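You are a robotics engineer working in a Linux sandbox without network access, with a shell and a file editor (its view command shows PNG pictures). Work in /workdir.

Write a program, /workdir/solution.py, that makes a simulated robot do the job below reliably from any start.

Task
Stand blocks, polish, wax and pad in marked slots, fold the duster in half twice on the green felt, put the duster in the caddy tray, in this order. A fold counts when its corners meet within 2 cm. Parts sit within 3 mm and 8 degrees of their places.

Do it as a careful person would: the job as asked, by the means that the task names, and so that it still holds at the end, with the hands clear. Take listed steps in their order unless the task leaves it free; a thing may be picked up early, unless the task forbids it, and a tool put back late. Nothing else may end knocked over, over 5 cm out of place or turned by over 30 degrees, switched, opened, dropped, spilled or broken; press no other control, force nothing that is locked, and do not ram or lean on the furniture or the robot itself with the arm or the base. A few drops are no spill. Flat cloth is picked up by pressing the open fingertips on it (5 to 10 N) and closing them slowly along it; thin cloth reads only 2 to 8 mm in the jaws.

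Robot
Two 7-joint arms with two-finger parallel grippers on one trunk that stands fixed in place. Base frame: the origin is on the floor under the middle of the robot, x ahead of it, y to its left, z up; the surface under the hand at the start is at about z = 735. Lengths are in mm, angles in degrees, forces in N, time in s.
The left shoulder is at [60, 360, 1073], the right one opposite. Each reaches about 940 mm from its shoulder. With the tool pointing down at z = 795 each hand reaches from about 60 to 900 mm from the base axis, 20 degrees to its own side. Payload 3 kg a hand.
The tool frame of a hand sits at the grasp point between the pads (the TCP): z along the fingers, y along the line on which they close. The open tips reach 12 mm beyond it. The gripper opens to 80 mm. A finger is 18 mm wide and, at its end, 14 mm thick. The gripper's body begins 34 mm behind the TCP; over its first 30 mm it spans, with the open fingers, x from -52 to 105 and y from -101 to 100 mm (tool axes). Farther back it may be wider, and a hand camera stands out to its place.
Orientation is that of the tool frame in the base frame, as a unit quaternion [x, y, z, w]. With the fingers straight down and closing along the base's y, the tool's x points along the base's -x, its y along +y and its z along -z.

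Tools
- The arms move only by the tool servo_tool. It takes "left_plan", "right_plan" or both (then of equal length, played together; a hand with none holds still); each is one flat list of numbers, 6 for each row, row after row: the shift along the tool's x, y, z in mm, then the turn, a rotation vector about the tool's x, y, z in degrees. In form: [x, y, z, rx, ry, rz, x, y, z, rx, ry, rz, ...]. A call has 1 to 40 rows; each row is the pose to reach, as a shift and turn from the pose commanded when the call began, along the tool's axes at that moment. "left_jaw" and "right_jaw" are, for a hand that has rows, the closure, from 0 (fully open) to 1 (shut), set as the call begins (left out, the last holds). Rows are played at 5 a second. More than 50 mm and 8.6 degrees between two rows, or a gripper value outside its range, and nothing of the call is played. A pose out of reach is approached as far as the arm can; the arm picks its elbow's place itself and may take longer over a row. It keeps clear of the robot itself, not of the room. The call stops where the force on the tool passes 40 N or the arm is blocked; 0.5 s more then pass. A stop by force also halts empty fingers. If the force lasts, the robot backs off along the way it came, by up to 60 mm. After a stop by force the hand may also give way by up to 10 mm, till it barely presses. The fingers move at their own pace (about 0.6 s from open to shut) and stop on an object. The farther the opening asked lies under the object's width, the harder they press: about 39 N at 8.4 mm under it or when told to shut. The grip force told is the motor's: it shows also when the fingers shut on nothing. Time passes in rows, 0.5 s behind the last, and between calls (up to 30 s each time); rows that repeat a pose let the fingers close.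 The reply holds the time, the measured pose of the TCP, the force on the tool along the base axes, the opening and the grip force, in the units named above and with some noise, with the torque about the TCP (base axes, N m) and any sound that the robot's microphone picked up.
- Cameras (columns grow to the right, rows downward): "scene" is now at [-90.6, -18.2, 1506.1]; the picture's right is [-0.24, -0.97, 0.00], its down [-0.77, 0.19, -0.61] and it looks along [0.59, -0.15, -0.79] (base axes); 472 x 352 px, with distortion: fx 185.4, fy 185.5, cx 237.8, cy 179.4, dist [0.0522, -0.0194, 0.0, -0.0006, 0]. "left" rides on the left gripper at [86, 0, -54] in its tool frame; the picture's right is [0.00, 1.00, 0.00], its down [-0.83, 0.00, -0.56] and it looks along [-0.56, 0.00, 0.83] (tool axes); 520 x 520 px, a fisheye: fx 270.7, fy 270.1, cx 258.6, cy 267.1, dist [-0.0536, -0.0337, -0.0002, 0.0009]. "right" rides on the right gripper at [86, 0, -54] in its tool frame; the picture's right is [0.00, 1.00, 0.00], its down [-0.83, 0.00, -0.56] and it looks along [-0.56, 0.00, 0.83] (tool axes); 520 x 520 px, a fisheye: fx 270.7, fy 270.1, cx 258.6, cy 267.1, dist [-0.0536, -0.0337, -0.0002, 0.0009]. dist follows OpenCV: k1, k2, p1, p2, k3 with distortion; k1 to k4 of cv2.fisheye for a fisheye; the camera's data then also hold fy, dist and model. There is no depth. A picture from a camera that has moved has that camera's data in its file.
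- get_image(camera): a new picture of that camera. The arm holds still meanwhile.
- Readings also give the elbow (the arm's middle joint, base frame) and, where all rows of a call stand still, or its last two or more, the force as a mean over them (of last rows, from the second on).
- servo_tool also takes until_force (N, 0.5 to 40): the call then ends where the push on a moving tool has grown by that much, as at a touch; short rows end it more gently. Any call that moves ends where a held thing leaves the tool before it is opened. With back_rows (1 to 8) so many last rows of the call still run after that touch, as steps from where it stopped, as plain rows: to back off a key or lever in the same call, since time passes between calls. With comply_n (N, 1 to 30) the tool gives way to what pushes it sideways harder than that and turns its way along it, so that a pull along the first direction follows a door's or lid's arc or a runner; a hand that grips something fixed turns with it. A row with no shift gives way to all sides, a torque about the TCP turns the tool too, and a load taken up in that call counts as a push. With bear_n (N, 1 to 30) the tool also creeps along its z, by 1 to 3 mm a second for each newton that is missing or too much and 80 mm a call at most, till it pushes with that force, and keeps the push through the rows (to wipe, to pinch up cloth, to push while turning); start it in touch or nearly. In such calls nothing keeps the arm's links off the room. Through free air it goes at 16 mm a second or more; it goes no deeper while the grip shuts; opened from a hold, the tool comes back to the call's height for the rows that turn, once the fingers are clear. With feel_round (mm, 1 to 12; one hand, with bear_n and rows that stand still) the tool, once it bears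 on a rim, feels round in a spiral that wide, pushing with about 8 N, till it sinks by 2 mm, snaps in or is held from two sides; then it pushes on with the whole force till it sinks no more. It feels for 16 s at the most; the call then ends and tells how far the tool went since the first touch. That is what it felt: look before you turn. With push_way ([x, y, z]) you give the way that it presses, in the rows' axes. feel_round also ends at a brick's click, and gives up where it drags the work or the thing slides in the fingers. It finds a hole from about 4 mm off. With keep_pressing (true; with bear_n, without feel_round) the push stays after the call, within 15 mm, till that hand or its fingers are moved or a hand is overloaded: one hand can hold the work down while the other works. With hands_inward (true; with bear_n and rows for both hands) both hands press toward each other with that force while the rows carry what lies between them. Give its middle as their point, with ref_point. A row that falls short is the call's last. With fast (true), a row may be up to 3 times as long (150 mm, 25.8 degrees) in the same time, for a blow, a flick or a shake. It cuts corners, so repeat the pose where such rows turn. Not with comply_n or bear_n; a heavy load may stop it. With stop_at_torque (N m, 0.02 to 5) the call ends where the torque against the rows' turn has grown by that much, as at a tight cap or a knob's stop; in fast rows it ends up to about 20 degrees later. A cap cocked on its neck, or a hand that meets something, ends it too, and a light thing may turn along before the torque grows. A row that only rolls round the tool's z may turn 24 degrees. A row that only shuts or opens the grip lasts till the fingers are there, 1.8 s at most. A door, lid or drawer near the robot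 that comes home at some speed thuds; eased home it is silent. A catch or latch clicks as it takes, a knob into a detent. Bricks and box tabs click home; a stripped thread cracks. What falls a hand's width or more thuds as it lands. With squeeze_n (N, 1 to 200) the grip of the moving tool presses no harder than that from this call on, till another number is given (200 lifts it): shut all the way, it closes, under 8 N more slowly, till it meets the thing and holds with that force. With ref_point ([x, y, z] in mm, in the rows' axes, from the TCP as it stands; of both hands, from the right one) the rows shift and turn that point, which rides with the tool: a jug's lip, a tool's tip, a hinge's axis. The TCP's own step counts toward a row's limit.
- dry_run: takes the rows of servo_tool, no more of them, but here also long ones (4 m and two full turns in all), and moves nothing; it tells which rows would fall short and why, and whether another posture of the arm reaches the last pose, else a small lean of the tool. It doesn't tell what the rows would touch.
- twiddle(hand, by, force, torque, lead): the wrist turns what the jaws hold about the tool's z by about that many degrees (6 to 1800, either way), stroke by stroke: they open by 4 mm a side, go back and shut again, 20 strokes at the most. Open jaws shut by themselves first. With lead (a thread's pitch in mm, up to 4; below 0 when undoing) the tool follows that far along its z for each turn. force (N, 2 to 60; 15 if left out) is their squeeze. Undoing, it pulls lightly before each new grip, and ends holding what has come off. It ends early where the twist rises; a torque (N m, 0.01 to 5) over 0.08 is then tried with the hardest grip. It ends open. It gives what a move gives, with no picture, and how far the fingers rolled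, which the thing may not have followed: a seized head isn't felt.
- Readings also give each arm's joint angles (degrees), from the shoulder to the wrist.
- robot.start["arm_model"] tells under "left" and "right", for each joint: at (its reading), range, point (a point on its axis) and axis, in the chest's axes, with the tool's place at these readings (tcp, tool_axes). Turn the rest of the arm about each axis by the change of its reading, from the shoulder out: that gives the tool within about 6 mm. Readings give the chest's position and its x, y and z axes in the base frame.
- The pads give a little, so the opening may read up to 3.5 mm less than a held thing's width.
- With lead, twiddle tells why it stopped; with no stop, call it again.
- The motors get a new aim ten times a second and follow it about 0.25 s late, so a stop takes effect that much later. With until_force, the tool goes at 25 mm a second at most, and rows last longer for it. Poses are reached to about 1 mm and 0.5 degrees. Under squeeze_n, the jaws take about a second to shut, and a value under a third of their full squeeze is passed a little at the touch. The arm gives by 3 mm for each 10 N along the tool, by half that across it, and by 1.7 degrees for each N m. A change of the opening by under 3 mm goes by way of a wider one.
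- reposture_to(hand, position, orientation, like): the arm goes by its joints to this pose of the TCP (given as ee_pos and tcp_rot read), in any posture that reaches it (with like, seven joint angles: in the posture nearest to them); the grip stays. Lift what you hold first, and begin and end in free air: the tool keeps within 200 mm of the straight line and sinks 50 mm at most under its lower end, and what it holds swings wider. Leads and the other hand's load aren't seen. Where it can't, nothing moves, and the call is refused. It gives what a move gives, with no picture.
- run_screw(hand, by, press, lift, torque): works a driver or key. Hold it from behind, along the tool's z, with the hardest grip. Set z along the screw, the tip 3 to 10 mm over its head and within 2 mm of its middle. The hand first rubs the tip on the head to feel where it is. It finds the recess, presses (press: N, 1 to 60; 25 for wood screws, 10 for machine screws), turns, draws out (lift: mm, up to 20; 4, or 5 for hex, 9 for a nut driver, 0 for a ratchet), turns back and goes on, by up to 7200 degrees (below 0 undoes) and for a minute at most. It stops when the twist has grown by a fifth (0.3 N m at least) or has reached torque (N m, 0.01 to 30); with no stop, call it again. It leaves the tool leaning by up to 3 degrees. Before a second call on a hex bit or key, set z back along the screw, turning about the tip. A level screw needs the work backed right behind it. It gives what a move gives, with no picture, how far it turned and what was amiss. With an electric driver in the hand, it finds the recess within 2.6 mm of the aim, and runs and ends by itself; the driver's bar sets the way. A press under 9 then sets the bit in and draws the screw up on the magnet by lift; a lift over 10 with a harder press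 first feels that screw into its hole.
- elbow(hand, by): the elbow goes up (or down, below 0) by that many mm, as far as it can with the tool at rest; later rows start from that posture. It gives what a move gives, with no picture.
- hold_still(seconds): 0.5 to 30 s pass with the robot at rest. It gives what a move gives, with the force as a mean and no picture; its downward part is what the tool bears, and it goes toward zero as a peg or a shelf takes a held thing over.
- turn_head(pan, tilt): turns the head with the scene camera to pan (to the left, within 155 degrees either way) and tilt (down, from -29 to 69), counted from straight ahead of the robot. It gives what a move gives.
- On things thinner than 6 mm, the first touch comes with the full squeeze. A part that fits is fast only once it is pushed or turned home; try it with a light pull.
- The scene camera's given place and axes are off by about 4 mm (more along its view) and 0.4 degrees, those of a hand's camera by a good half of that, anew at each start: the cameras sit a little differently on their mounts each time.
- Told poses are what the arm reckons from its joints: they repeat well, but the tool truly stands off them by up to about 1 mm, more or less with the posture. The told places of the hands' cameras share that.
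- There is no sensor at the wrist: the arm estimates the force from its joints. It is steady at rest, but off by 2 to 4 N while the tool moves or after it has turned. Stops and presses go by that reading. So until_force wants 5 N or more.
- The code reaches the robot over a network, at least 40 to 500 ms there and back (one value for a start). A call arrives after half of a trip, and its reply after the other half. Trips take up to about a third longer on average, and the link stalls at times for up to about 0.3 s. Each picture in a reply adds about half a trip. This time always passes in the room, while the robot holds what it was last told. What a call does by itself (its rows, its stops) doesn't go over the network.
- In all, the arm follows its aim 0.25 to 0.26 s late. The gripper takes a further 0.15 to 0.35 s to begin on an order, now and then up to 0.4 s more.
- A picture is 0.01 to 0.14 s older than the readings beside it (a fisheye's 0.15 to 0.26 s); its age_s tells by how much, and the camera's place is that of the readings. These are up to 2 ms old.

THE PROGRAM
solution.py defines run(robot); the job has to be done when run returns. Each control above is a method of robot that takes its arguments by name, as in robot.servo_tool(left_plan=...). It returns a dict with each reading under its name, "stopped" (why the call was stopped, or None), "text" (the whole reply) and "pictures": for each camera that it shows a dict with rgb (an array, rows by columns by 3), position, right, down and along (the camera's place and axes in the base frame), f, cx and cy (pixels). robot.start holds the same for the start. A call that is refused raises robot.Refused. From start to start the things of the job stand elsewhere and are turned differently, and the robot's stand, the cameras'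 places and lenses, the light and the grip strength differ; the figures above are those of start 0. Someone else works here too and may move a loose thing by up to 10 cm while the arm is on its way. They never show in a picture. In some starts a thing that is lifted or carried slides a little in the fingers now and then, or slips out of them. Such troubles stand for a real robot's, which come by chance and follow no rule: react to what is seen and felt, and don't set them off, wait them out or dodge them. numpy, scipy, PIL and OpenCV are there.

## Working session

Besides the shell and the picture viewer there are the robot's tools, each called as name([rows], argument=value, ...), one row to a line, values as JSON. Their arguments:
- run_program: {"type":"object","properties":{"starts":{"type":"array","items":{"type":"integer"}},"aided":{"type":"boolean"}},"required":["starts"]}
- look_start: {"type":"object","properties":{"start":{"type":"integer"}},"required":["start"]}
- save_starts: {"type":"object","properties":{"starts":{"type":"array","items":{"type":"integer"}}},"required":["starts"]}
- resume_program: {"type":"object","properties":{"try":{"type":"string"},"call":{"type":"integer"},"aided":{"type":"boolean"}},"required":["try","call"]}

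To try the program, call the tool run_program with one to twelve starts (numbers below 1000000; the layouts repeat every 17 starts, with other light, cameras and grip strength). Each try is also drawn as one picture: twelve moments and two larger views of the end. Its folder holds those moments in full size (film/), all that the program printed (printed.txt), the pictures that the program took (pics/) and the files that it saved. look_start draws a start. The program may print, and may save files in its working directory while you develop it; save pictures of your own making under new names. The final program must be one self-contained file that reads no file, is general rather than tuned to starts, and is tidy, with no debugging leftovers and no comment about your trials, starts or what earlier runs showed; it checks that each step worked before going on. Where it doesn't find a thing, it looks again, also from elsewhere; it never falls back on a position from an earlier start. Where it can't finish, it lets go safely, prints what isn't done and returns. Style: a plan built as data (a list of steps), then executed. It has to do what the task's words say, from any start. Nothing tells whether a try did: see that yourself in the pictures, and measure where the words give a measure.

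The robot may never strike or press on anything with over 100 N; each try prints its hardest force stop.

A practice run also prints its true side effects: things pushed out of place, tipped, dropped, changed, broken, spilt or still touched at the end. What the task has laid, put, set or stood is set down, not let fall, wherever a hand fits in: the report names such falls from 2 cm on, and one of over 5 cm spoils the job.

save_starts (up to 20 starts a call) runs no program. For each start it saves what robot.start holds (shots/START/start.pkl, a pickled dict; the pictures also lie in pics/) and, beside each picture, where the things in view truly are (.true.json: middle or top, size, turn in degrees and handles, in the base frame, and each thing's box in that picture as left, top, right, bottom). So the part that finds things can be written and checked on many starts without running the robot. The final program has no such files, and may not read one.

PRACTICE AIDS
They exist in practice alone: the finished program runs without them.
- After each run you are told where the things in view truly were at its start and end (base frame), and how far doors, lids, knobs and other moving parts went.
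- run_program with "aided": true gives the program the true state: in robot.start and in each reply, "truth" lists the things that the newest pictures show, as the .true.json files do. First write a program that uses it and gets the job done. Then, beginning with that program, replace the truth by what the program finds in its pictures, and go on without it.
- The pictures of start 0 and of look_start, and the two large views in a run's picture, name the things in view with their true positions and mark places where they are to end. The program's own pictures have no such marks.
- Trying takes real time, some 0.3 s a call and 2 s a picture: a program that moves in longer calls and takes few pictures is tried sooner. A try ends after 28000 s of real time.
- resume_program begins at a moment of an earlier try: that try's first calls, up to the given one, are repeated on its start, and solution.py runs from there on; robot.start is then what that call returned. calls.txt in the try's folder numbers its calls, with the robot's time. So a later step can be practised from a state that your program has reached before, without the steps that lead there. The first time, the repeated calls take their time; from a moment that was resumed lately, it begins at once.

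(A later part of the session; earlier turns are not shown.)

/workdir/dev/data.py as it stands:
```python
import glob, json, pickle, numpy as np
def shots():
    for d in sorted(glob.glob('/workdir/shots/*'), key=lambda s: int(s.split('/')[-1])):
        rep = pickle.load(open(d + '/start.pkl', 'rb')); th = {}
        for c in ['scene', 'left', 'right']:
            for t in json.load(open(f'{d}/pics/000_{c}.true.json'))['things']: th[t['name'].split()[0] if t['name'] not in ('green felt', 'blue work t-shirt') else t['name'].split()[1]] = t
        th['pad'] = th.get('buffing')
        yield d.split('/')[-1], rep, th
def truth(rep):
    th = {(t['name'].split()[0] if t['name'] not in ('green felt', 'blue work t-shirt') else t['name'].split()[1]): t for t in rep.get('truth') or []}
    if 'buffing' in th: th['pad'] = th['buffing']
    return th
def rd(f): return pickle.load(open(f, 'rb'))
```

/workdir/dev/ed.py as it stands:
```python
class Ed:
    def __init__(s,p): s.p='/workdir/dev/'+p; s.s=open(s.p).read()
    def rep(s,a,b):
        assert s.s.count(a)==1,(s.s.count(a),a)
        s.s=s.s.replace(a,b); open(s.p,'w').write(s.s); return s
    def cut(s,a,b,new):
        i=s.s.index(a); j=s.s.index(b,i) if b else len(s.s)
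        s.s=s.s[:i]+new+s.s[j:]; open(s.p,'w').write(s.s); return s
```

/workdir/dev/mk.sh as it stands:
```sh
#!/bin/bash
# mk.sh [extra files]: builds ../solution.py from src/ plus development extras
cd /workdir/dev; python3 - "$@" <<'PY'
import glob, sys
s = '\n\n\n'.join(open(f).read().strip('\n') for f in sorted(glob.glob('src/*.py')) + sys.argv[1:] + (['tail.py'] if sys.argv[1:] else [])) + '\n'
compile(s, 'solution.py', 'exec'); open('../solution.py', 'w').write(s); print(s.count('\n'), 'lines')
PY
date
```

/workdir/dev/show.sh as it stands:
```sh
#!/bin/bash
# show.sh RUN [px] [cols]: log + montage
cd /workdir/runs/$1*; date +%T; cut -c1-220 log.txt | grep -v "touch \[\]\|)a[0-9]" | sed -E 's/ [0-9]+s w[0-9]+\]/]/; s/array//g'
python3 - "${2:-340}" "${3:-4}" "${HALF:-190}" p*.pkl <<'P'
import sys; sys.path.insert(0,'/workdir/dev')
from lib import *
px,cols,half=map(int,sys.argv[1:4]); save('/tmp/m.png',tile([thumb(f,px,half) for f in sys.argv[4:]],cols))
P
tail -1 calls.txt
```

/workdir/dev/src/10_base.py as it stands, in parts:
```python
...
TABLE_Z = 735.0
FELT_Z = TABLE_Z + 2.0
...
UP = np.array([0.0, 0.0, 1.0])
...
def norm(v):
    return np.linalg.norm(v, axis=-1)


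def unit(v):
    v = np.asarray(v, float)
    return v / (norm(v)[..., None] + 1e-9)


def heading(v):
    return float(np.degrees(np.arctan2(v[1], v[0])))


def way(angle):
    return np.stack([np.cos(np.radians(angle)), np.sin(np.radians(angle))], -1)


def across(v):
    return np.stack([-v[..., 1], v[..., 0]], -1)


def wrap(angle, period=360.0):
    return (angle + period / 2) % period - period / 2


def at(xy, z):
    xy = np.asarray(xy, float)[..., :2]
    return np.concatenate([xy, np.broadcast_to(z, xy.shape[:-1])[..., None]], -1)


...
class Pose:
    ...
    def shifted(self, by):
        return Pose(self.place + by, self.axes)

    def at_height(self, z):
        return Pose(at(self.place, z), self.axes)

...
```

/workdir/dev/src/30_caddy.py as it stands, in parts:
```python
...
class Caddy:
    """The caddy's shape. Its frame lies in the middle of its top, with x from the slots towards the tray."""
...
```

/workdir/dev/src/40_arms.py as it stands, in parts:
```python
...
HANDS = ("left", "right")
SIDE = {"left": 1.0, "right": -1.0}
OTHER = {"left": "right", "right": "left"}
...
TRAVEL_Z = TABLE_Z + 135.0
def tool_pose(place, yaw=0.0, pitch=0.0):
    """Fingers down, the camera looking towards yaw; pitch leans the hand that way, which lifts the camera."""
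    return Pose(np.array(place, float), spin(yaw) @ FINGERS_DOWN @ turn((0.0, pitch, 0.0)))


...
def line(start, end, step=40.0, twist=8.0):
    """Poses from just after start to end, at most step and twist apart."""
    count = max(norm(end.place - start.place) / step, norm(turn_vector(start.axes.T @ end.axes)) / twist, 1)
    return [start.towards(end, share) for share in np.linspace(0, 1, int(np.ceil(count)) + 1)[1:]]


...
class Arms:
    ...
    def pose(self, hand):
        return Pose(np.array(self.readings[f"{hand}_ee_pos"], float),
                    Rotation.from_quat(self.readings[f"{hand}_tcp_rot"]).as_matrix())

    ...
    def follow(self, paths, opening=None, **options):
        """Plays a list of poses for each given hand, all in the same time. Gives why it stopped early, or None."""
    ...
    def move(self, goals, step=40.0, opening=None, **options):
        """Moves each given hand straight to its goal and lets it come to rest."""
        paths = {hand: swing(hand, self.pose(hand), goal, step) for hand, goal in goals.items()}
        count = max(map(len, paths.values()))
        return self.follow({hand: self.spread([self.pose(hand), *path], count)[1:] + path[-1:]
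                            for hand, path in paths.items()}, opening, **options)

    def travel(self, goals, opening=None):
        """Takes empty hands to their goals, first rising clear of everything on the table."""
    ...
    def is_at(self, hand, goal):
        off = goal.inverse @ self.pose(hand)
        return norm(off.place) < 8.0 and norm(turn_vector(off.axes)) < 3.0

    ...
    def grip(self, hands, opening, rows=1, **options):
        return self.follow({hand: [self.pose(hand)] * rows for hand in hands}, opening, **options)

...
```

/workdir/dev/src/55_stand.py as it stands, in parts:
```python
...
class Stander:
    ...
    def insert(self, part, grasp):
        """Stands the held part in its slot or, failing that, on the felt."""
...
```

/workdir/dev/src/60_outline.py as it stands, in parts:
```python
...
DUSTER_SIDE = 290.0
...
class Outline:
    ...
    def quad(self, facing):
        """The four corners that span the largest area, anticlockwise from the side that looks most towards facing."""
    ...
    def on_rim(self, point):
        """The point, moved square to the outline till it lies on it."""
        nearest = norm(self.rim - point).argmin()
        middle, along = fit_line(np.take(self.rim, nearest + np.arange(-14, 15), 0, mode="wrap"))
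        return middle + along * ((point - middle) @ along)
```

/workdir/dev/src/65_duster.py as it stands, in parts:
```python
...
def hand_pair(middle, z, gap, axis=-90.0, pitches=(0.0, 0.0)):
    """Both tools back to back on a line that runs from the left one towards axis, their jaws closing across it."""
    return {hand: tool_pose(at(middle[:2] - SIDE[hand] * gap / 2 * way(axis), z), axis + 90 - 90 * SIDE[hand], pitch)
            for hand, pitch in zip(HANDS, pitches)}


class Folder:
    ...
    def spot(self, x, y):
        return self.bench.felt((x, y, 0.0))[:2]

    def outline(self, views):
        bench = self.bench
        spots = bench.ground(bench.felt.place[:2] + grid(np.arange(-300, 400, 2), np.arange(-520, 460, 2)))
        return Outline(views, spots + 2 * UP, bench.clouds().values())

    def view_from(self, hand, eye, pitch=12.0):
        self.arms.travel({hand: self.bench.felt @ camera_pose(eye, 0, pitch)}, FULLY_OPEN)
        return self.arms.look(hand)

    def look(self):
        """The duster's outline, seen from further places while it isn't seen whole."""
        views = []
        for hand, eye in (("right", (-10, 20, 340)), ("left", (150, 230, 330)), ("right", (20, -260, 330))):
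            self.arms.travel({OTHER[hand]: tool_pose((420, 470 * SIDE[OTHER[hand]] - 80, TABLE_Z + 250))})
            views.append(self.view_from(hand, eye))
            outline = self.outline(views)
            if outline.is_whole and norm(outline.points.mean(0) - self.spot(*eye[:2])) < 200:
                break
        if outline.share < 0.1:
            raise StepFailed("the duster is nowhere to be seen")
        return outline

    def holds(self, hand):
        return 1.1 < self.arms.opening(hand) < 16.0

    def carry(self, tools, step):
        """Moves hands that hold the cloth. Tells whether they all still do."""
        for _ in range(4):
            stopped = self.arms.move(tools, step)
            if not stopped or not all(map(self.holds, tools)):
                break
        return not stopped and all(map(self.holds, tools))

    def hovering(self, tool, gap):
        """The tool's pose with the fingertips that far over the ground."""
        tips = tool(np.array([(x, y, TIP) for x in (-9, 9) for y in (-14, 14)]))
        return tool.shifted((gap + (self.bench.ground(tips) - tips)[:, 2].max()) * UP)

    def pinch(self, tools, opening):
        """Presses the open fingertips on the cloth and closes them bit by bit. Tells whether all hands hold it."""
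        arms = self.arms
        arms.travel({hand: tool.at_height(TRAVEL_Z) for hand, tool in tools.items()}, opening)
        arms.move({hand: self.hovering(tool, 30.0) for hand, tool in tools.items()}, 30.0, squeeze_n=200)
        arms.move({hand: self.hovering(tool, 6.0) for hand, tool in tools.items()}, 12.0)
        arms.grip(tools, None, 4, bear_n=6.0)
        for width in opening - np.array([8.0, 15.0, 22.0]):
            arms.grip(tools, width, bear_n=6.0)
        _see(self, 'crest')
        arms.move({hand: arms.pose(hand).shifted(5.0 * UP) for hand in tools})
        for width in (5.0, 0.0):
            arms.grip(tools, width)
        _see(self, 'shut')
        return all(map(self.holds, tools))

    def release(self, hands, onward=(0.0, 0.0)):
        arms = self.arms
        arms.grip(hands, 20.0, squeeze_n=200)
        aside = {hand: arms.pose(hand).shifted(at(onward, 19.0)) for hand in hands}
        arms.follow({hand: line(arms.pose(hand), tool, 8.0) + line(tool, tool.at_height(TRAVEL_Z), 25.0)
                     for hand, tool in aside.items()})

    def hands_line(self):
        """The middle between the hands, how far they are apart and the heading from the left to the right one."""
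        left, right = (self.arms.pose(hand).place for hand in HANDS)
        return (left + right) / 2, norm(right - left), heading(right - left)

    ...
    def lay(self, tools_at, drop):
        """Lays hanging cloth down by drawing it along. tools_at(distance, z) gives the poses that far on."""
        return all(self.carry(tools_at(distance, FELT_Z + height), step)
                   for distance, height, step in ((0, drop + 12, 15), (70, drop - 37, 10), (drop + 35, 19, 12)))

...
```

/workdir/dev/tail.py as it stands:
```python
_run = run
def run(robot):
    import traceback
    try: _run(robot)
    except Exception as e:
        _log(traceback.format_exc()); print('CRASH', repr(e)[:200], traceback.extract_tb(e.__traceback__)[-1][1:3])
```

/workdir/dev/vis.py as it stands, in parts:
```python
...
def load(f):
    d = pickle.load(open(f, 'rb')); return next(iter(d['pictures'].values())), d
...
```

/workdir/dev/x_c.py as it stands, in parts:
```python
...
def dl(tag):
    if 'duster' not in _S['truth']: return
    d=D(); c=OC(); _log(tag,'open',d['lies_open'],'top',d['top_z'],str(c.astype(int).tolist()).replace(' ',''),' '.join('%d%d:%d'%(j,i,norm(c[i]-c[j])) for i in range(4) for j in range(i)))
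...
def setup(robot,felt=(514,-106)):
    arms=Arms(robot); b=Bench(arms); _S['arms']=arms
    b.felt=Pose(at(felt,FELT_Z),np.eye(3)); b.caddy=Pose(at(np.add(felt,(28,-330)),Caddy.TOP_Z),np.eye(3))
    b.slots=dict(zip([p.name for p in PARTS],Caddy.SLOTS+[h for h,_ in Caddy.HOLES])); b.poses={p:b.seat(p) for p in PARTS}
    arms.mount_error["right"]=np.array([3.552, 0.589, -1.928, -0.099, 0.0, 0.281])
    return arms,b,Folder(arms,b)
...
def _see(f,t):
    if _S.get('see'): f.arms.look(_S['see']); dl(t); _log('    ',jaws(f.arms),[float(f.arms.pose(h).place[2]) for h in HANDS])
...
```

View /tmp/m.png

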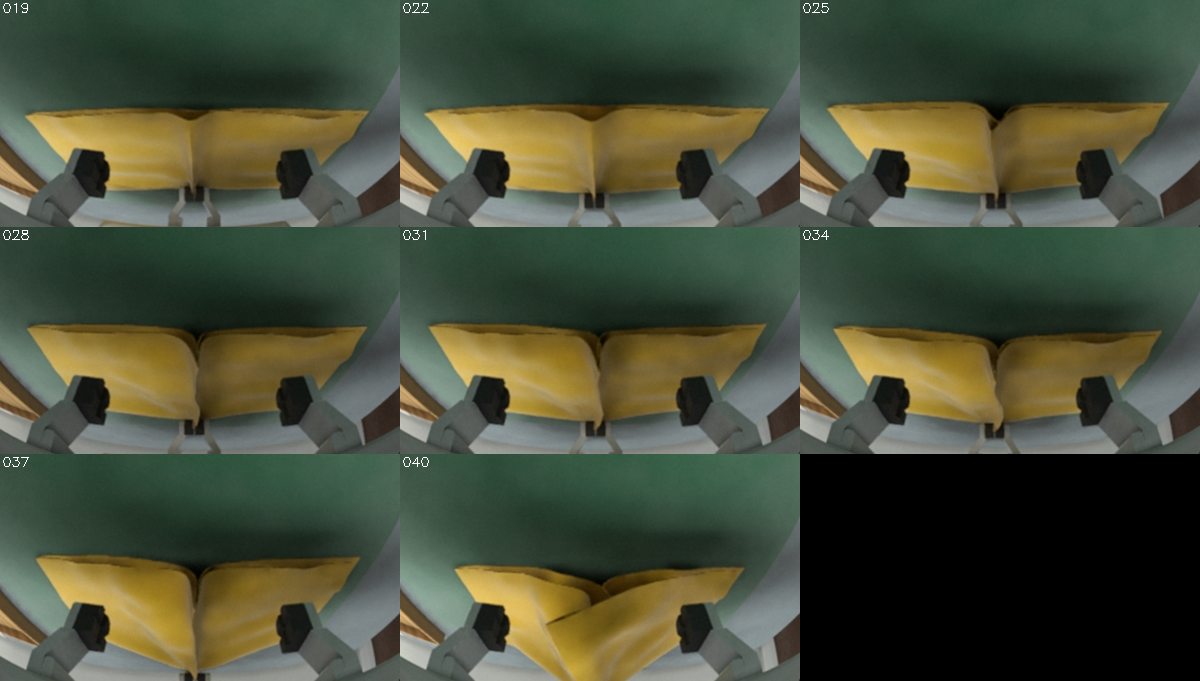

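```bash
cd /workdir/dev
python3 - <<'P'
from ed import Ed
e=Ed('src/65_duster.py')
e.cut("    def pinch(self","    def release(",'''    def reach(self, tools, opening, gap):
        """Brings open hands over their places, each coming from its own side, and lowers them to gap."""
        arms = self.arms
        places = {hand: tools.get(hand, arms.pose(hand)).place[:2] for hand in HANDS}
        apart = places["left"] - places["right"]
        aside = at(unit(apart), 0.0) * max(270.0 - norm(apart), 0.0) / len(tools)
        arms.travel({hand: tool.shifted(SIDE[hand] * aside).at_height(TRAVEL_Z) for hand, tool in tools.items()}, opening)
        arms.follow({hand: line(arms.pose(hand), tool.at_height(TRAVEL_Z))
                     + line(tool.at_height(TRAVEL_Z), self.hovering(tool, gap + 24), 30.0)
                     + [self.hovering(tool, gap + extra) for extra in (12, 4, 0, 0)]
                     for hand, tool in tools.items()}, squeeze_n=200)
        return all(arms.is_at(hand, self.hovering(tool, gap)) for hand, tool in tools.items())

    def shut(self, hands):
        for width in (5.0, 0.0):
            self.arms.grip(hands, width)
        _see(self, 'shut')
        return all(map(self.holds, hands))

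    def pinch(self, tools, opening=44.0):
        """Presses the open fingertips on the cloth and closes them bit by bit. Tells whether all hands hold it."""
        arms = self.arms
        if not self.reach(tools, opening, 6.0):
            return False
        arms.grip(tools, None, 4, bear_n=6.0)
        for width in opening - np.array([8.0, 15.0, 22.0]):
            arms.grip(tools, width, bear_n=6.0)
        arms.move({hand: arms.pose(hand).shifted(5.0 * UP) for hand in tools})
        return self.shut(tools)

''')
e.rep('''            self.arms.travel({OTHER[hand]: tool_pose((420, 470 * SIDE[OTHER[hand]] - 80, TABLE_Z + 250))})
''','''            self.stand_by(OTHER[hand])
''')
e.rep('''    def look(self):''','''    def stand_by(self, hand):
        self.arms.travel({hand: tool_pose((420, 470 * SIDE[hand] - 80, TABLE_Z + 250))})

    def look(self):''')
e.s+='''
    def hang_and_lay(self, gap, towards, pitches=(0.0, 0.0)):
        """Lifts the cloth by the line between the hands, so that it hangs doubled, and lays it down that line first."""
        def tools_at(distance, z):
            side = -90.0 if wrap(towards) < 90 else 90.0
            return hand_pair(self.spot(0, 15) + (distance - 105) * way(towards), z, gap, towards + side, pitches)

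        middle, _, axis = self.hands_line()
        done = (self.carry(hand_pair(middle, FELT_Z + 120, gap, axis, pitches), 15.0)
                and self.carry(tools_at(0, FELT_Z + 185), 15.0) and not _see(self, 'hung') and self.lay(tools_at, DUSTER_SIDE / 2))
        self.release(HANDS, 35 * way(towards))
        return done

    def fold_once(self, outline):
        corners = outline.quad(180)
        left, right = (outline.on_rim(near.tip + unit(far.tip - near.tip) * DUSTER_SIDE / 2)
                       for near, far in ((corners[0], corners[3]), (corners[1], corners[2])))
        gap = norm(right - left) - 17.0
        return (self.pinch(hand_pair((left + right) / 2, 0.0, gap, heading(right - left)))
                and self.hang_and_lay(gap + 4.0, 55.0))

    def fold_twice(self, outline):
        arms, tips = self.arms, np.array([corner.tip for corner in outline.quad(55.0)])
        outward = -across(unit(tips[1] + tips[2] - tips[0] - tips[3]))
        spine = outline.on_rim(tips.mean(0) + outward * DUSTER_SIDE / 4)
        gap, pitches = 122.0, (-12.0, -12.0)
        self.stand_by("right")

        def tools_at(drawn, z):
            return hand_pair(spine + outward * (drawn - 11.0 - gap / 2), z, gap, heading(-outward), pitches)

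        return (self.pinch({"left": tools_at(0, 0.0)["left"]})
                and all(self.carry({"left": tools_at(drawn, FELT_Z + 27)["left"]}, 8.0) for drawn in (0, 45))
                and self.reach({"right": tools_at(45, 0.0)["right"]}, 44.0, 9.0) and not _see(self, 'ridge') and self.shut(["right"])
                and self.hang_and_lay(gap + 2.0, -35.0, pitches))
'''
open(e.p,'w').write(e.s)
P
cat > x_e.py <<'E'
def run(robot):
    arms,b,f=setup(robot)
    if f.fold_once(f.look()):
        o=f.look(); _S['see']='right'
        f.fold_twice(o) and f.look()
E
./mk.sh dbg.py x_c.py x_e.py
```

```text
1872 lines
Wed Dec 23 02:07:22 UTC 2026
```

resume_program(try="038_start1", call=273, aided=true)

```text
start 1: the program ran to its end; ended at 605 s after 12 calls; force stops 0; side effects: duster is still touched; picture: runs/051_start1/film.png
truly, at the start (base frame, mm): purple sanding block middle [453.0, 259.0, 765.0], turned 79.0 degrees; red sanding block middle [464.0, 142.0, 765.0], turned 8.0 degrees; orange sanding block middle [413.0, -77.0, 767.0], turned -95.0 degrees; green sanding block middle [396.0, 45.0, 767.0], turned -146.0 degrees; blue sanding block middle [422.0, -21.0, 767.0], turned 113.0 degrees; polish bottle middle [375.0, 228.0, 782.0], turned 15.0 degrees; wax tin middle [539.0, 147.0, 762.0], turned 169.0 degrees; buffing pad middle [395.0, 139.0, 773.0], turned -69.0 degrees; duster middle [753.0, 128.0, 753.0], its own corners [[717.0, 229.0, 738.0], [801.0, 218.0, 747.0], [753.0, 29.0, 736.0], [654.0, 111.0, 736.0]], 25% lying open; green felt top [514.0, -106.0, 737.0], turned 90.0 degrees; caddy tray top [626.0, -436.0, 741.0], turned -90.0 degrees; finishing caddy middle [542.0, -436.0, 752.0], turned -90.0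 degrees
truly, at the end (base frame, mm): purple sanding block middle [392.0, -342.0, 773.0], turned 90.0 degrees; red sanding block middle [392.0, -389.0, 773.0], turned -90.0 degrees; orange sanding block middle [392.0, -436.0, 773.0], turned -90.0 degrees; green sanding block middle [392.0, -483.0, 773.0], turned -90.0 degrees; blue sanding block middle [392.0, -530.0, 773.0], turned 90.0 degrees; polish bottle middle [471.0, -358.0, 790.0], turned 12.0 degrees; wax tin middle [471.0, -436.0, 770.0], turned 169.0 degrees; buffing pad middle [472.0, -514.0, 781.0], turned -77.0 degrees; duster middle [540.0, -83.0, 740.0], its own corners [[428.0, -245.0, 738.0], [585.0, -211.0, 740.0], [604.0, 79.0, 741.0], [399.0, 50.0, 738.0]], 78% lying open; green felt top [514.0, -106.0, 737.0], turned 90.0 degrees; caddy tray top [626.0, -436.0, 741.0], turned -90.0 degrees; finishing caddy middle [542.0, -436.0, 752.0], turned -90.0 degrees
```

```bash
cd /workdir/dev; ./show.sh 051 300 4
```

```text
02:08:47
[3] look 0.86 open 0.82 top 753.0 [[419,-242,738],[592,-212,740],[623,77,742],[388,47,738]] 01:175 02:378 12:290 03:290 13:329 23:236
[12] pinch False ([(1.8, 37.2), (0.0, 28.5)], [([532.,  53., 752.]), ([ 562., -223.,  752.])])
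285 605.0 s servo_tool
```

View /tmp/m.png

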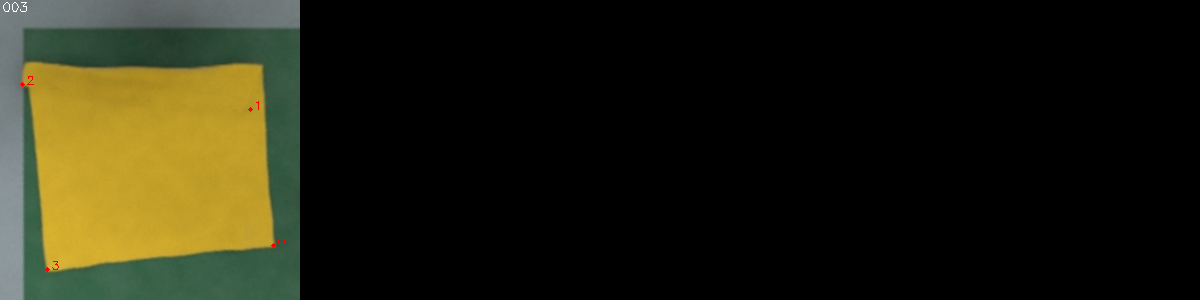

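```bash
cd /workdir/dev; cat > x_e.py <<'E'
def run(robot):
    arms,b,f=setup(robot); o=f.look(); r=o.on_rim; o.on_rim=lambda p: r(p)+(0.4,-4.5)
    if f.fold_once(o):
        o=f.look(); _S['see']='right'
        f.fold_twice(o) and f.look()
E
./mk.sh dbg.py x_c.py x_e.py
```

```text
1872 lines
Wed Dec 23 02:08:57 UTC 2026
```

resume_program(try="038_start1", call=273, aided=true)

```text
start 1: the program ran to its end; ended at 707 s after 52 calls; force stops 0; side effects: none; picture: runs/052_start1/film.png
truly, at the start (base frame, mm): purple sanding block middle [453.0, 259.0, 765.0], turned 79.0 degrees; red sanding block middle [464.0, 142.0, 765.0], turned 8.0 degrees; orange sanding block middle [413.0, -77.0, 767.0], turned -95.0 degrees; green sanding block middle [396.0, 45.0, 767.0], turned -146.0 degrees; blue sanding block middle [422.0, -21.0, 767.0], turned 113.0 degrees; polish bottle middle [375.0, 228.0, 782.0], turned 15.0 degrees; wax tin middle [539.0, 147.0, 762.0], turned 169.0 degrees; buffing pad middle [395.0, 139.0, 773.0], turned -69.0 degrees; duster middle [753.0, 128.0, 753.0], its own corners [[717.0, 229.0, 738.0], [801.0, 218.0, 747.0], [753.0, 29.0, 736.0], [654.0, 111.0, 736.0]], 25% lying open; green felt top [514.0, -106.0, 737.0], turned 90.0 degrees; caddy tray top [626.0, -436.0, 741.0], turned -90.0 degrees; finishing caddy middle [542.0, -436.0, 752.0], turned -90.0 degrees
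truly, at the end (base frame, mm): purple sanding block middle [392.0, -342.0, 773.0], turned 90.0 degrees; red sanding block middle [392.0, -389.0, 773.0], turned -90.0 degrees; orange sanding block middle [392.0, -436.0, 773.0], turned -90.0 degrees; green sanding block middle [392.0, -483.0, 773.0], turned -90.0 degrees; blue sanding block middle [392.0, -530.0, 773.0], turned 90.0 degrees; polish bottle middle [471.0, -358.0, 790.0], turned 12.0 degrees; wax tin middle [471.0, -436.0, 770.0], turned 169.0 degrees; buffing pad middle [472.0, -514.0, 781.0], turned -77.0 degrees; duster middle [533.0, -109.0, 741.0], its own corners [[444.0, -143.0, 738.0], [441.0, -123.0, 738.0], [433.0, -134.0, 738.0], [437.0, -134.0, 739.0]], 26% lying open; green felt top [514.0, -106.0, 737.0], turned 90.0 degrees; caddy tray top [626.0, -436.0, 741.0], turned -90.0 degrees; finishing caddy middle [542.0, -436.0, 752.0], turned -90.0 degrees
```

```bash
cd /workdir/dev; ./show.sh 052 300 4
```

```text
02:13:40
[3] look 0.86 open 0.82 top 753.0 [[419,-242,738],[592,-212,740],[623,77,742],[388,47,738]] 01:175 02:378 12:290 03:290 13:329 23:236
[12] pinch True ([(1.8, 37.2), (1.6, 37.3)], [([531.,  49., 752.]), ([ 563., -228.,  752.])])
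[17] lay True [(1.8, 37.6), (1.6, 37.1)]
[22] look 0.53 open 0.51 top 751.0 [[598,-220,741],[598,-212,739],[357,-50,738],[355,-50,738]] 01:8 02:294 12:290 03:296 13:292 23:2
[33] shut open 0.47 top 752.0 [[604,-204,740],[606,-202,739],[362,-44,738],[367,-44,739]] 01:3 02:290 12:290 03:285 13:286 23:5
[33]      [(4.8, 5.7), (80.0, 0.1)] [754.9, 985.3]
[33] pinch True ([(4.8, 5.7)], [([552., -28., 755.])])
[38] ridge open 0.44 top 777.0 [[587,-174,740],[589,-172,739],[397,-38,738],[402,-36,739]] 01:3 02:233 12:234 03:230 13:231 23:5
[38]      [(1.6, 36.8), (44.0, 0.2)] [764.1, 760.4]
[41] shut open 0.43 top 776.0 [[583,-174,740],[587,-171,739],[400,-41,738],[405,-40,739]] 01:5 02:226 12:227 03:222 13:224 23:5
[41]      [(1.6, 37.5), (3.2, 36.7)] [764.1, 760.7]
[44] hung open 0.09 top 937.0 [[394,-109,795],[394,-97,786],[389,-99,784],[385,-96,790]] 01:15 02:15 12:5 03:16 13:9 23:7
[44]      [(1.6, 37.2), (3.0, 37.1)] [921.0, 921.6]
[47] lay True [(1.8, 37.5), (3.0, 37.6)]
[52] look 0.28 open 0.26 top 756.0 [[444,-143,738],[441,-123,738],[433,-134,738],[437,-134,739]] 01:20 02:14 12:13 03:11 13:11 23:4
325 706.9 s get_image
```

View /tmp/m.png

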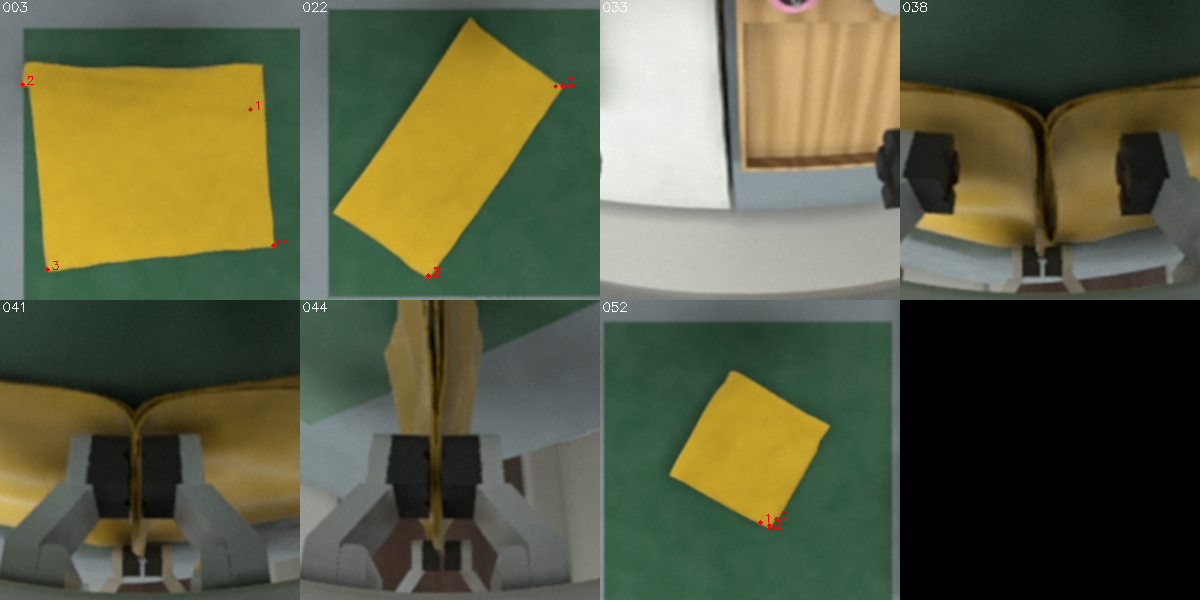

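```bash
cd /workdir/dev
grep ')a[0-9]' ../runs/052*/log.txt | tail -2; python3 - <<'P'
import sys; sys.path.insert(0,'/workdir/dev')
from lib import *
import glob
print(truth(rd(glob.glob('/workdir/runs/052*/p052*')[0]))['duster'])
P
cat > x_e.py <<'E'
def run(robot):
    arms,b,f=setup(robot); o=f.outline([arms.look('right')]); q=o.quad(-35); _S['see']='right'
    e=o.on_rim((q[0].tip+q[1].tip)/2); out=-across(unit(q[1].tip-q[0].tip)); yaw=heading(out)+90
    T=lambda w: tool_pose(at(e+out*(w/2-22),0),yaw)
    f.reach({'right':T(36)},36,25); _see(f,'hover')
    arms.move({'right':f.hovering(T(36),6)},10); _see(f,'down')
    for w,g in ((22,6),(14,7),(5,8)):
        arms.move({'right':f.hovering(T(w),g).shifted(at(out,0)*(36-w)/6)},10,w); _see(f,w)
    arms.grip(['right'],0); _see(f,'shut')
    if not f.holds('right'): return
    p=arms.pose('right'); tray=b.caddy(Caddy.TRAY)
    for xy,z,yw in ((p.place[:2]+25*out,785,yaw-10),(tray[:2]+(0,170),800,0),(tray[:2]+(0,60),800,0),(tray[:2]+(0,-10),785,0),(tray[:2]+(0,-65),762,0)):
        f.carry({'right':tool_pose(at(xy,z),yw)},14); arms.look('right'); dl('go')
    f.release(['right'],(0,-20)); f.outline([f.view_from('right',(70,-330,280))])
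E
./mk.sh dbg.py x_c.py x_e.py
```

```text
[22 634s w89]    (351,-49)a89/0.9 (596,-221)a91/1.0 (685,-101)a84/1.0 (437,71)a84/1.0
[52 706s w239]    (431,-136)a95/1.0 (564,-209)a92/1.0 (635,-87)a96/1.0 (502,-5)a89/1.0
{'name': 'duster', 'centre': [533.0, -109.0, 741.0], 'corners': [[433.0, -134.0, 738.0], [561.0, -205.0, 740.0], [629.0, -84.0, 751.0], [502.0, -9.0, 756.0]], 'top_z': 756.0, 'own_corners': [[444.0, -143.0, 738.0], [441.0, -123.0, 738.0], [433.0, -134.0, 738.0], [437.0, -134.0, 739.0]], 'lies_open': 0.26}
1881 lines
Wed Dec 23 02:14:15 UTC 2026
```

resume_program(try="052_start1", call=325, aided=true)

```text
start 1: the program ran to its end; ended at 751 s after 28 calls; force stops 0; side effects: none; picture: runs/053_start1/film.png
truly, at the start (base frame, mm): purple sanding block middle [453.0, 259.0, 765.0], turned 79.0 degrees; red sanding block middle [464.0, 142.0, 765.0], turned 8.0 degrees; orange sanding block middle [413.0, -77.0, 767.0], turned -95.0 degrees; green sanding block middle [396.0, 45.0, 767.0], turned -146.0 degrees; blue sanding block middle [422.0, -21.0, 767.0], turned 113.0 degrees; polish bottle middle [375.0, 228.0, 782.0], turned 15.0 degrees; wax tin middle [539.0, 147.0, 762.0], turned 169.0 degrees; buffing pad middle [395.0, 139.0, 773.0], turned -69.0 degrees; duster middle [753.0, 128.0, 753.0], its own corners [[717.0, 229.0, 738.0], [801.0, 218.0, 747.0], [753.0, 29.0, 736.0], [654.0, 111.0, 736.0]], 25% lying open; green felt top [514.0, -106.0, 737.0], turned 90.0 degrees; caddy tray top [626.0, -436.0, 741.0], turned -90.0 degrees; finishing caddy middle [542.0, -436.0, 752.0], turned -90.0 degrees
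truly, at the end (base frame, mm): purple sanding block middle [392.0, -342.0, 773.0], turned 90.0 degrees; red sanding block middle [392.0, -389.0, 773.0], turned -90.0 degrees; orange sanding block middle [392.0, -436.0, 773.0], turned -90.0 degrees; green sanding block middle [392.0, -483.0, 773.0], turned -90.0 degrees; blue sanding block middle [392.0, -530.0, 773.0], turned 90.0 degrees; polish bottle middle [471.0, -358.0, 790.0], turned 12.0 degrees; wax tin middle [471.0, -436.0, 770.0], turned 169.0 degrees; buffing pad middle [472.0, -514.0, 781.0], turned -77.0 degrees; duster middle [629.0, -435.0, 745.0], its own corners [[555.0, -370.0, 742.0], [566.0, -363.0, 742.0], [555.0, -365.0, 742.0], [558.0, -369.0, 743.0]], 26% lying open; green felt top [514.0, -106.0, 737.0], turned 90.0 degrees; caddy tray top [626.0, -436.0, 741.0], turned -90.0 degrees; finishing caddy middle [542.0, -436.0, 752.0], turned -90.0 degrees
```

```bash
cd /workdir/dev; HALF=130 ./show.sh 053 240 5
```

```text
02:21:40
[1] look 0.28 open 0.26 top 756.0 [[444,-143,738],[441,-123,738],[433,-134,738],[437,-134,739]] 01:20 02:14 12:13 03:11 13:11 23:4
[4] hover open 0.26 top 756.0 [[444,-143,738],[441,-123,738],[433,-134,738],[437,-134,739]] 01:20 02:14 12:13 03:11 13:11 23:4
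[4]      [(19.8, 0.1), (35.8, 0.1)] [985.6, 774.6]
[6] down open 0.26 top 756.0 [[444,-143,738],[441,-123,738],[433,-134,738],[437,-134,739]] 01:20 02:14 12:13 03:11 13:11 23:4
[6]      [(19.8, 0.0), (35.8, 0.1)] [985.6, 755.1]
[8] 22 open 0.26 top 756.0 [[444,-143,738],[441,-123,738],[434,-134,738],[437,-134,739]] 01:20 02:13 12:13 03:11 13:11 23:3
[8]      [(19.8, 0.1), (21.8, 0.1)] [985.6, 755.2]
[10] 14 open 0.26 top 757.0 [[444,-143,738],[441,-123,738],[434,-134,738],[437,-134,739]] 01:20 02:13 12:13 03:11 13:11 23:3
[10]      [(19.8, 0.0), (14.0, 0.0)] [985.6, 756.6]
[12] 5 open 0.26 top 756.0 [[444,-143,738],[441,-123,738],[434,-134,738],[437,-134,739]] 01:20 02:13 12:13 03:11 13:11 23:3
[12]      [(19.8, 0.1), (5.0, 4.2)] [985.6, 758.2]
[14] shut open 0.26 top 756.0 [[444,-143,738],[441,-123,738],[434,-134,738],[437,-134,739]] 01:20 02:13 12:13 03:11 13:11 23:3
[14]      [(19.8, 0.1), (5.0, 4.6)] [985.6, 758.1]
[16] go open 0.24 top 781.0 [[471,-151,738],[472,-133,738],[466,-144,738],[469,-144,739]] 01:18 02:8 12:12 03:7 13:11 23:3
[18] go open 0.23 top 795.0 [[531,-176,738],[543,-164,738],[531,-167,738],[535,-171,739]] 01:16 02:9 12:12 03:6 13:10 23:5
[20] go open 0.24 top 796.0 [[549,-266,738],[562,-255,738],[550,-256,738],[552,-259,739]] 01:17 02:10 12:12 03:7 13:10 23:3
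[22] go open 0.23 top 781.0 [[551,-329,742],[562,-322,747],[551,-323,745],[554,-326,746]] 01:13 02:6 12:11 03:5 13:9 23:4
[24] go open 0.26 top 764.0 [[555,-367,742],[567,-361,742],[556,-362,742],[559,-366,743]] 01:13 02:5 12:11 03:4 13:9 23:5
[28] look 0.28 open 0.26 top 763.0 [[555,-370,742],[566,-363,742],[555,-365,742],[558,-369,743]] 01:13 02:5 12:11 03:3 13:10 23:5
353 750.6 s get_image
```

View /tmp/m.png

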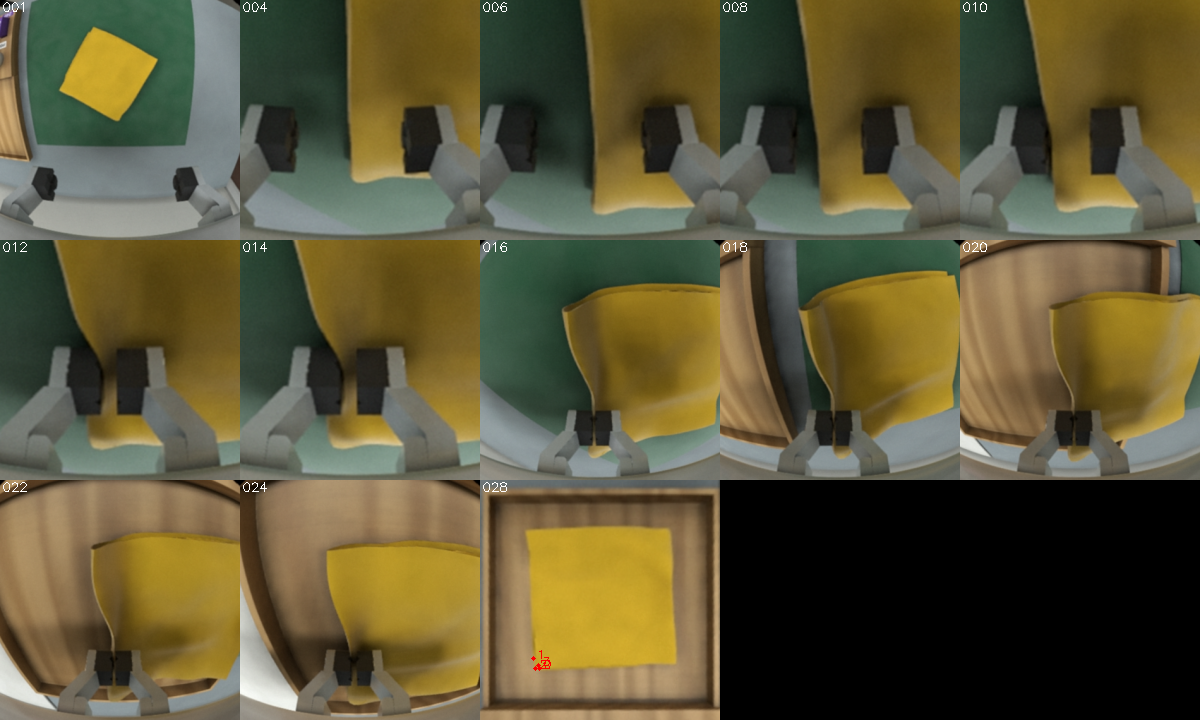

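```bash
cd /workdir/dev
cat x_parts.py; cat src/30_caddy.py | sed -n 1,40p; HALF=260 ./show.sh 038 300 4 | cut -c1-200;  grep ')a[0-9]' ../runs/038*/log.txt; python3 - <<'P'
import sys; sys.path.insert(0,'/workdir/dev')
from lib import *
import glob,json
for s in range(17):
    t={}
    for f in glob.glob('/workdir/shots/%d/**/*.true.json'%s,recursive=True):
        j=json.load(open(f)); j=j if isinstance(j,list) else j.get('things',j)
        for k in j: t[k['name']]=k
    fe=np.array(t['green felt'].get('centre',t['green felt'].get('top')))[:2]; d=t['duster']
    print(s,fe,(np.array(d['own_corners'])-[*fe,735]).astype(int).tolist(),d['lies_open'],d['top_z'])
P
```

```text
def run(robot):
    arms = Arms(robot); bench = Bench(arms); st = Stander(arms, bench)
    bench.find_furniture()
    try:
        for p in (BLOCKS,[POLISH],[WAX],[PAD]): st.stand(p)
    except StepFailed as e: print(e)
    arms.make_room_for('right'); arms.park(*HANDS)
    arms.grip(HANDS, 80)
# ---------------------------------------------------------------- the caddy

class Caddy:
    """The caddy's shape. Its frame lies in the middle of its top, with x from the slots towards the tray."""
    SIZE = np.array([396.0, 240.0])
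    TOP_Z = TABLE_Z + 34.0
    SLOT_DEPTH = 26.0
    SLOT_SIZE = np.array([51.1, 21.1])
    SLOTS = [np.array([-150.5, y]) for y in (94.0, 47.0, 0.0, -47.0, -94.0)]
    HOLES = [(np.array([-71.4, y]), radius) for y, radius in ((78.0, 18.5), (0.0, 22.5), (-78.0, 20.5))]
    LABELS = ([(slot - (37.0, 0.0), np.array([15.0, 40.7])) for slot in SLOTS]
              + [(hole - (34.0, 0.0), np.array([15.7, 50.6])) for hole, _ in HOLES])
    TRAY = np.array([84.0, 0.0, -28.0])
    TRAY_SIZE = np.array([216.0, 228.0])
    RIMS = np.vstack([rectangle_edges(slot, size, 3.0) for slot, size in zip(SLOTS, itertools.repeat(SLOT_SIZE))]
                     + [circle_edge(*hole) for hole in HOLES])
    EDGES = np.vstack([RIMS] + [rectangle_edges(*label) + (0, 0, 0.6, 0, 0, 0) for label in LABELS])

    @classmethod
    def pattern(cls, points):
        off = (abs(points) - cls.SIZE / 2).max(-1)
        plan = 1.0 * (off < 0) - 1.0 * ((off >= 0) & (off < 20))
        for middle, size in cls.LABELS + [(slot, cls.SLOT_SIZE) for slot in cls.SLOTS]:
            plan[(abs(points - middle) < size / 2).all(-1)] = -1.0
        for middle, radius in cls.HOLES:
            plan[norm(points - middle) < radius] = -1.0
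        return plan

    @classmethod
    def find(cls, views):
        """The caddy's rough pose, or None."""
        def lit_wood(view):
            value = view.hsv[2]
            lit = ramp(value / (cv2.blur(value, (41, 41)) + 1e-3), 0.6, 0.85)
            return (2 * view.colour("wood") * lit - 1).astype(np.float32)

        pose, score = match_plan(views, cls.TOP_Z, lit_wood, cls.pattern, range(-180, 180, 3))
        return pose if score > 0.25 else None

    @classmethod
02:22:06
[3] look 0.15 open 0.25 top 800.0 [[717,229,738],[801,218,747],[753,29,736],[654,111,736]] 01:85 02:203 12:195 03:133 13:182 23:128
[6] look 0.22 open 0.25 top 800.0 [[717,229,738],[801,218,747],[753,29,736],[654,111,736]] 01:85 02:203 12:195 03:133 13:182 23:128
[14] pinch True ([(2.0, 37.1)], [([696., 113., 749.])])
[19] lay None [(2.0, 37.0), (79.6, 0.0)]
[21] look 0.37 open 0.39 top 774.0 [[512,25,738],[486,-108,739],[476,87,737],[494,246,745]] 01:135 02:71 12:195 03:221 13:354 23:160
[29]    stop: stopped in row 3 (right hand): the held thing left the tool ['stopped in row 3 (right hand): the held thing left the tool; the commanded pose is now the measured one'] (([505.7, -40.1, 7
[29] pinch True ([(2.0, 2.2)], [([506., -40., 751.])])
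[33] tauten 302.90 ([(2.0, 36.7), (2.2, 2.1)], [([ 0.1, -2.4,  1.1]), ([-1.6,  3.5,  2.1])])
[36] lay None [(2.0, 36.6), (2.2, 2.9)]
[40] look 0.42 open 0.47 top 762.0 [[506,-93,738],[619,-284,740],[479,-39,738],[662,110,736]] 01:221 02:60 12:282 03:256 13:396 23:235
[48] pinch True ([(2.0, 15.6)], [([523., -49., 750.])])
[52] tauten 253.00 ([(2.0, 15.9), (2.2, 3.4)], [([ 1.5,  1.2, -1.2]), ([-2.8,  0.3, -0.6])])
[55] lay None [(2.0, 15.6), (2.2, 3.5)]
[59] look 0.77 open 0.81 top 757.0 [[419,-242,738],[592,-212,740],[622,75,739],[388,47,738]] 01:175 02:376 12:288 03:290 13:329 23:235
[64] look 0.80 open 0.82 top 753.0 [[419,-242,738],[592,-212,740],[623,77,742],[388,47,738]] 01:175 02:378 12:290 03:290 13:329 23:236
273 579.6 s get_image
[3 422s w7]    (654,104)a87/0.8 (798,9)a103/0.8 (820,57)a74/0.9 (791,209)a84/1.0 (744,232)a81/0.8 (673,132)a115/0.5
[6 431s w13]    (657,110)a75/0.6 (795,8)a94/1.0 (822,116)a129/0.1 (803,210)a49/0.5 (738,215)a103/0.9
[21 471s w120]    (486,-109)a101/0.8 (544,-51)a126/0.2 (483,219)a57/0.3 (438,213)a121/0.4 (386,57)a148/0.0
[40 520s w274]    (624,-250)a76/0.9 (660,-142)a118/0.5 (692,86)a106/0.7 (659,105)a106/0.6 (480,-38)a92/1.0
[59 569s w407]    (419,-245)a94/1.0 (648,-225)a99/0.9 (642,-13)a143/0.0 (618,52)a100/1.0 (387,38)a94/1.0
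[64 579s w423]    (421,-244)a95/1.0 (647,-228)a99/1.0 (648,67)a84/0.6 (388,39)a94/1.0
0 [ 514. -156.] [[141, 351, 1], [209, 389, 6], [210, 199, 1], [129, 205, 1]] 0.29 791.0
1 [ 514. -106.] [[203, 335, 3], [287, 324, 12], [239, 135, 1], [140, 217, 1]] 0.25 800.0
2 [ 564. -106.] [[168, 348, 1], [258, 368, 9], [253, 171, 1], [146, 274, 6]] 0.28 795.0
3 [ 514. -156.] [[174, 295, 4], [258, 306, 1], [242, 125, 1], [156, 166, 3]] 0.26 797.0
4 [ 464. -106.] [[133, 286, 5], [221, 303, 1], [204, 155, 1], [130, 161, 3]] 0.24 801.0
5 [514. -56.] [[154, 257, 1], [192, 328, 6], [265, 148, 1], [156, 190, 1]] 0.26 790.0
6 [514. -56.] [[155, 350, 1], [232, 364, 6], [280, 164, 1], [148, 249, 6]] 0.26 794.0
7 [514. -56.] [[154, 312, 1], [211, 366, 1], [252, 190, 1], [162, 186, 1]] 0.25 788.0
8 [ 564. -156.] [[137, 295, 10], [222, 305, 1], [224, 116, 1], [118, 194, 1]] 0.26 801.0
9 [514. -56.] [[171, 302, 1], [254, 322, 6], [274, 129, 1], [158, 190, 2]] 0.26 792.0
10 [ 464. -106.] [[177, 328, 2], [266, 337, 8], [213, 163, 1], [135, 239, 1]] 0.25 794.0
11 [464. -56.] [[156, 361, 1], [240, 378, 11], [229, 188, 1], [120, 262, 1]] 0.26 799.0
12 [ 464. -156.] [[170, 305, 9], [246, 350, 3], [299, 160, 1], [188, 202, 2]] 0.28 804.0
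13 [514. -56.] [[157, 289, 5], [244, 303, 7], [224, 114, 1], [128, 171, 3]] 0.26 794.0
14 [ 514. -106.] [[172, 312, 1], [265, 308, 2], [212, 146, 1], [154, 182, 3]] 0.25 796.0
15 [464. -56.] [[142, 284, 1], [222, 322, 10], [260, 150, 1], [160, 156, 3]] 0.26 792.0
16 [564. -56.] [[177, 341, 1], [262, 350, 4], [263, 176, 1], [146, 224, 2]] 0.27 796.0
```

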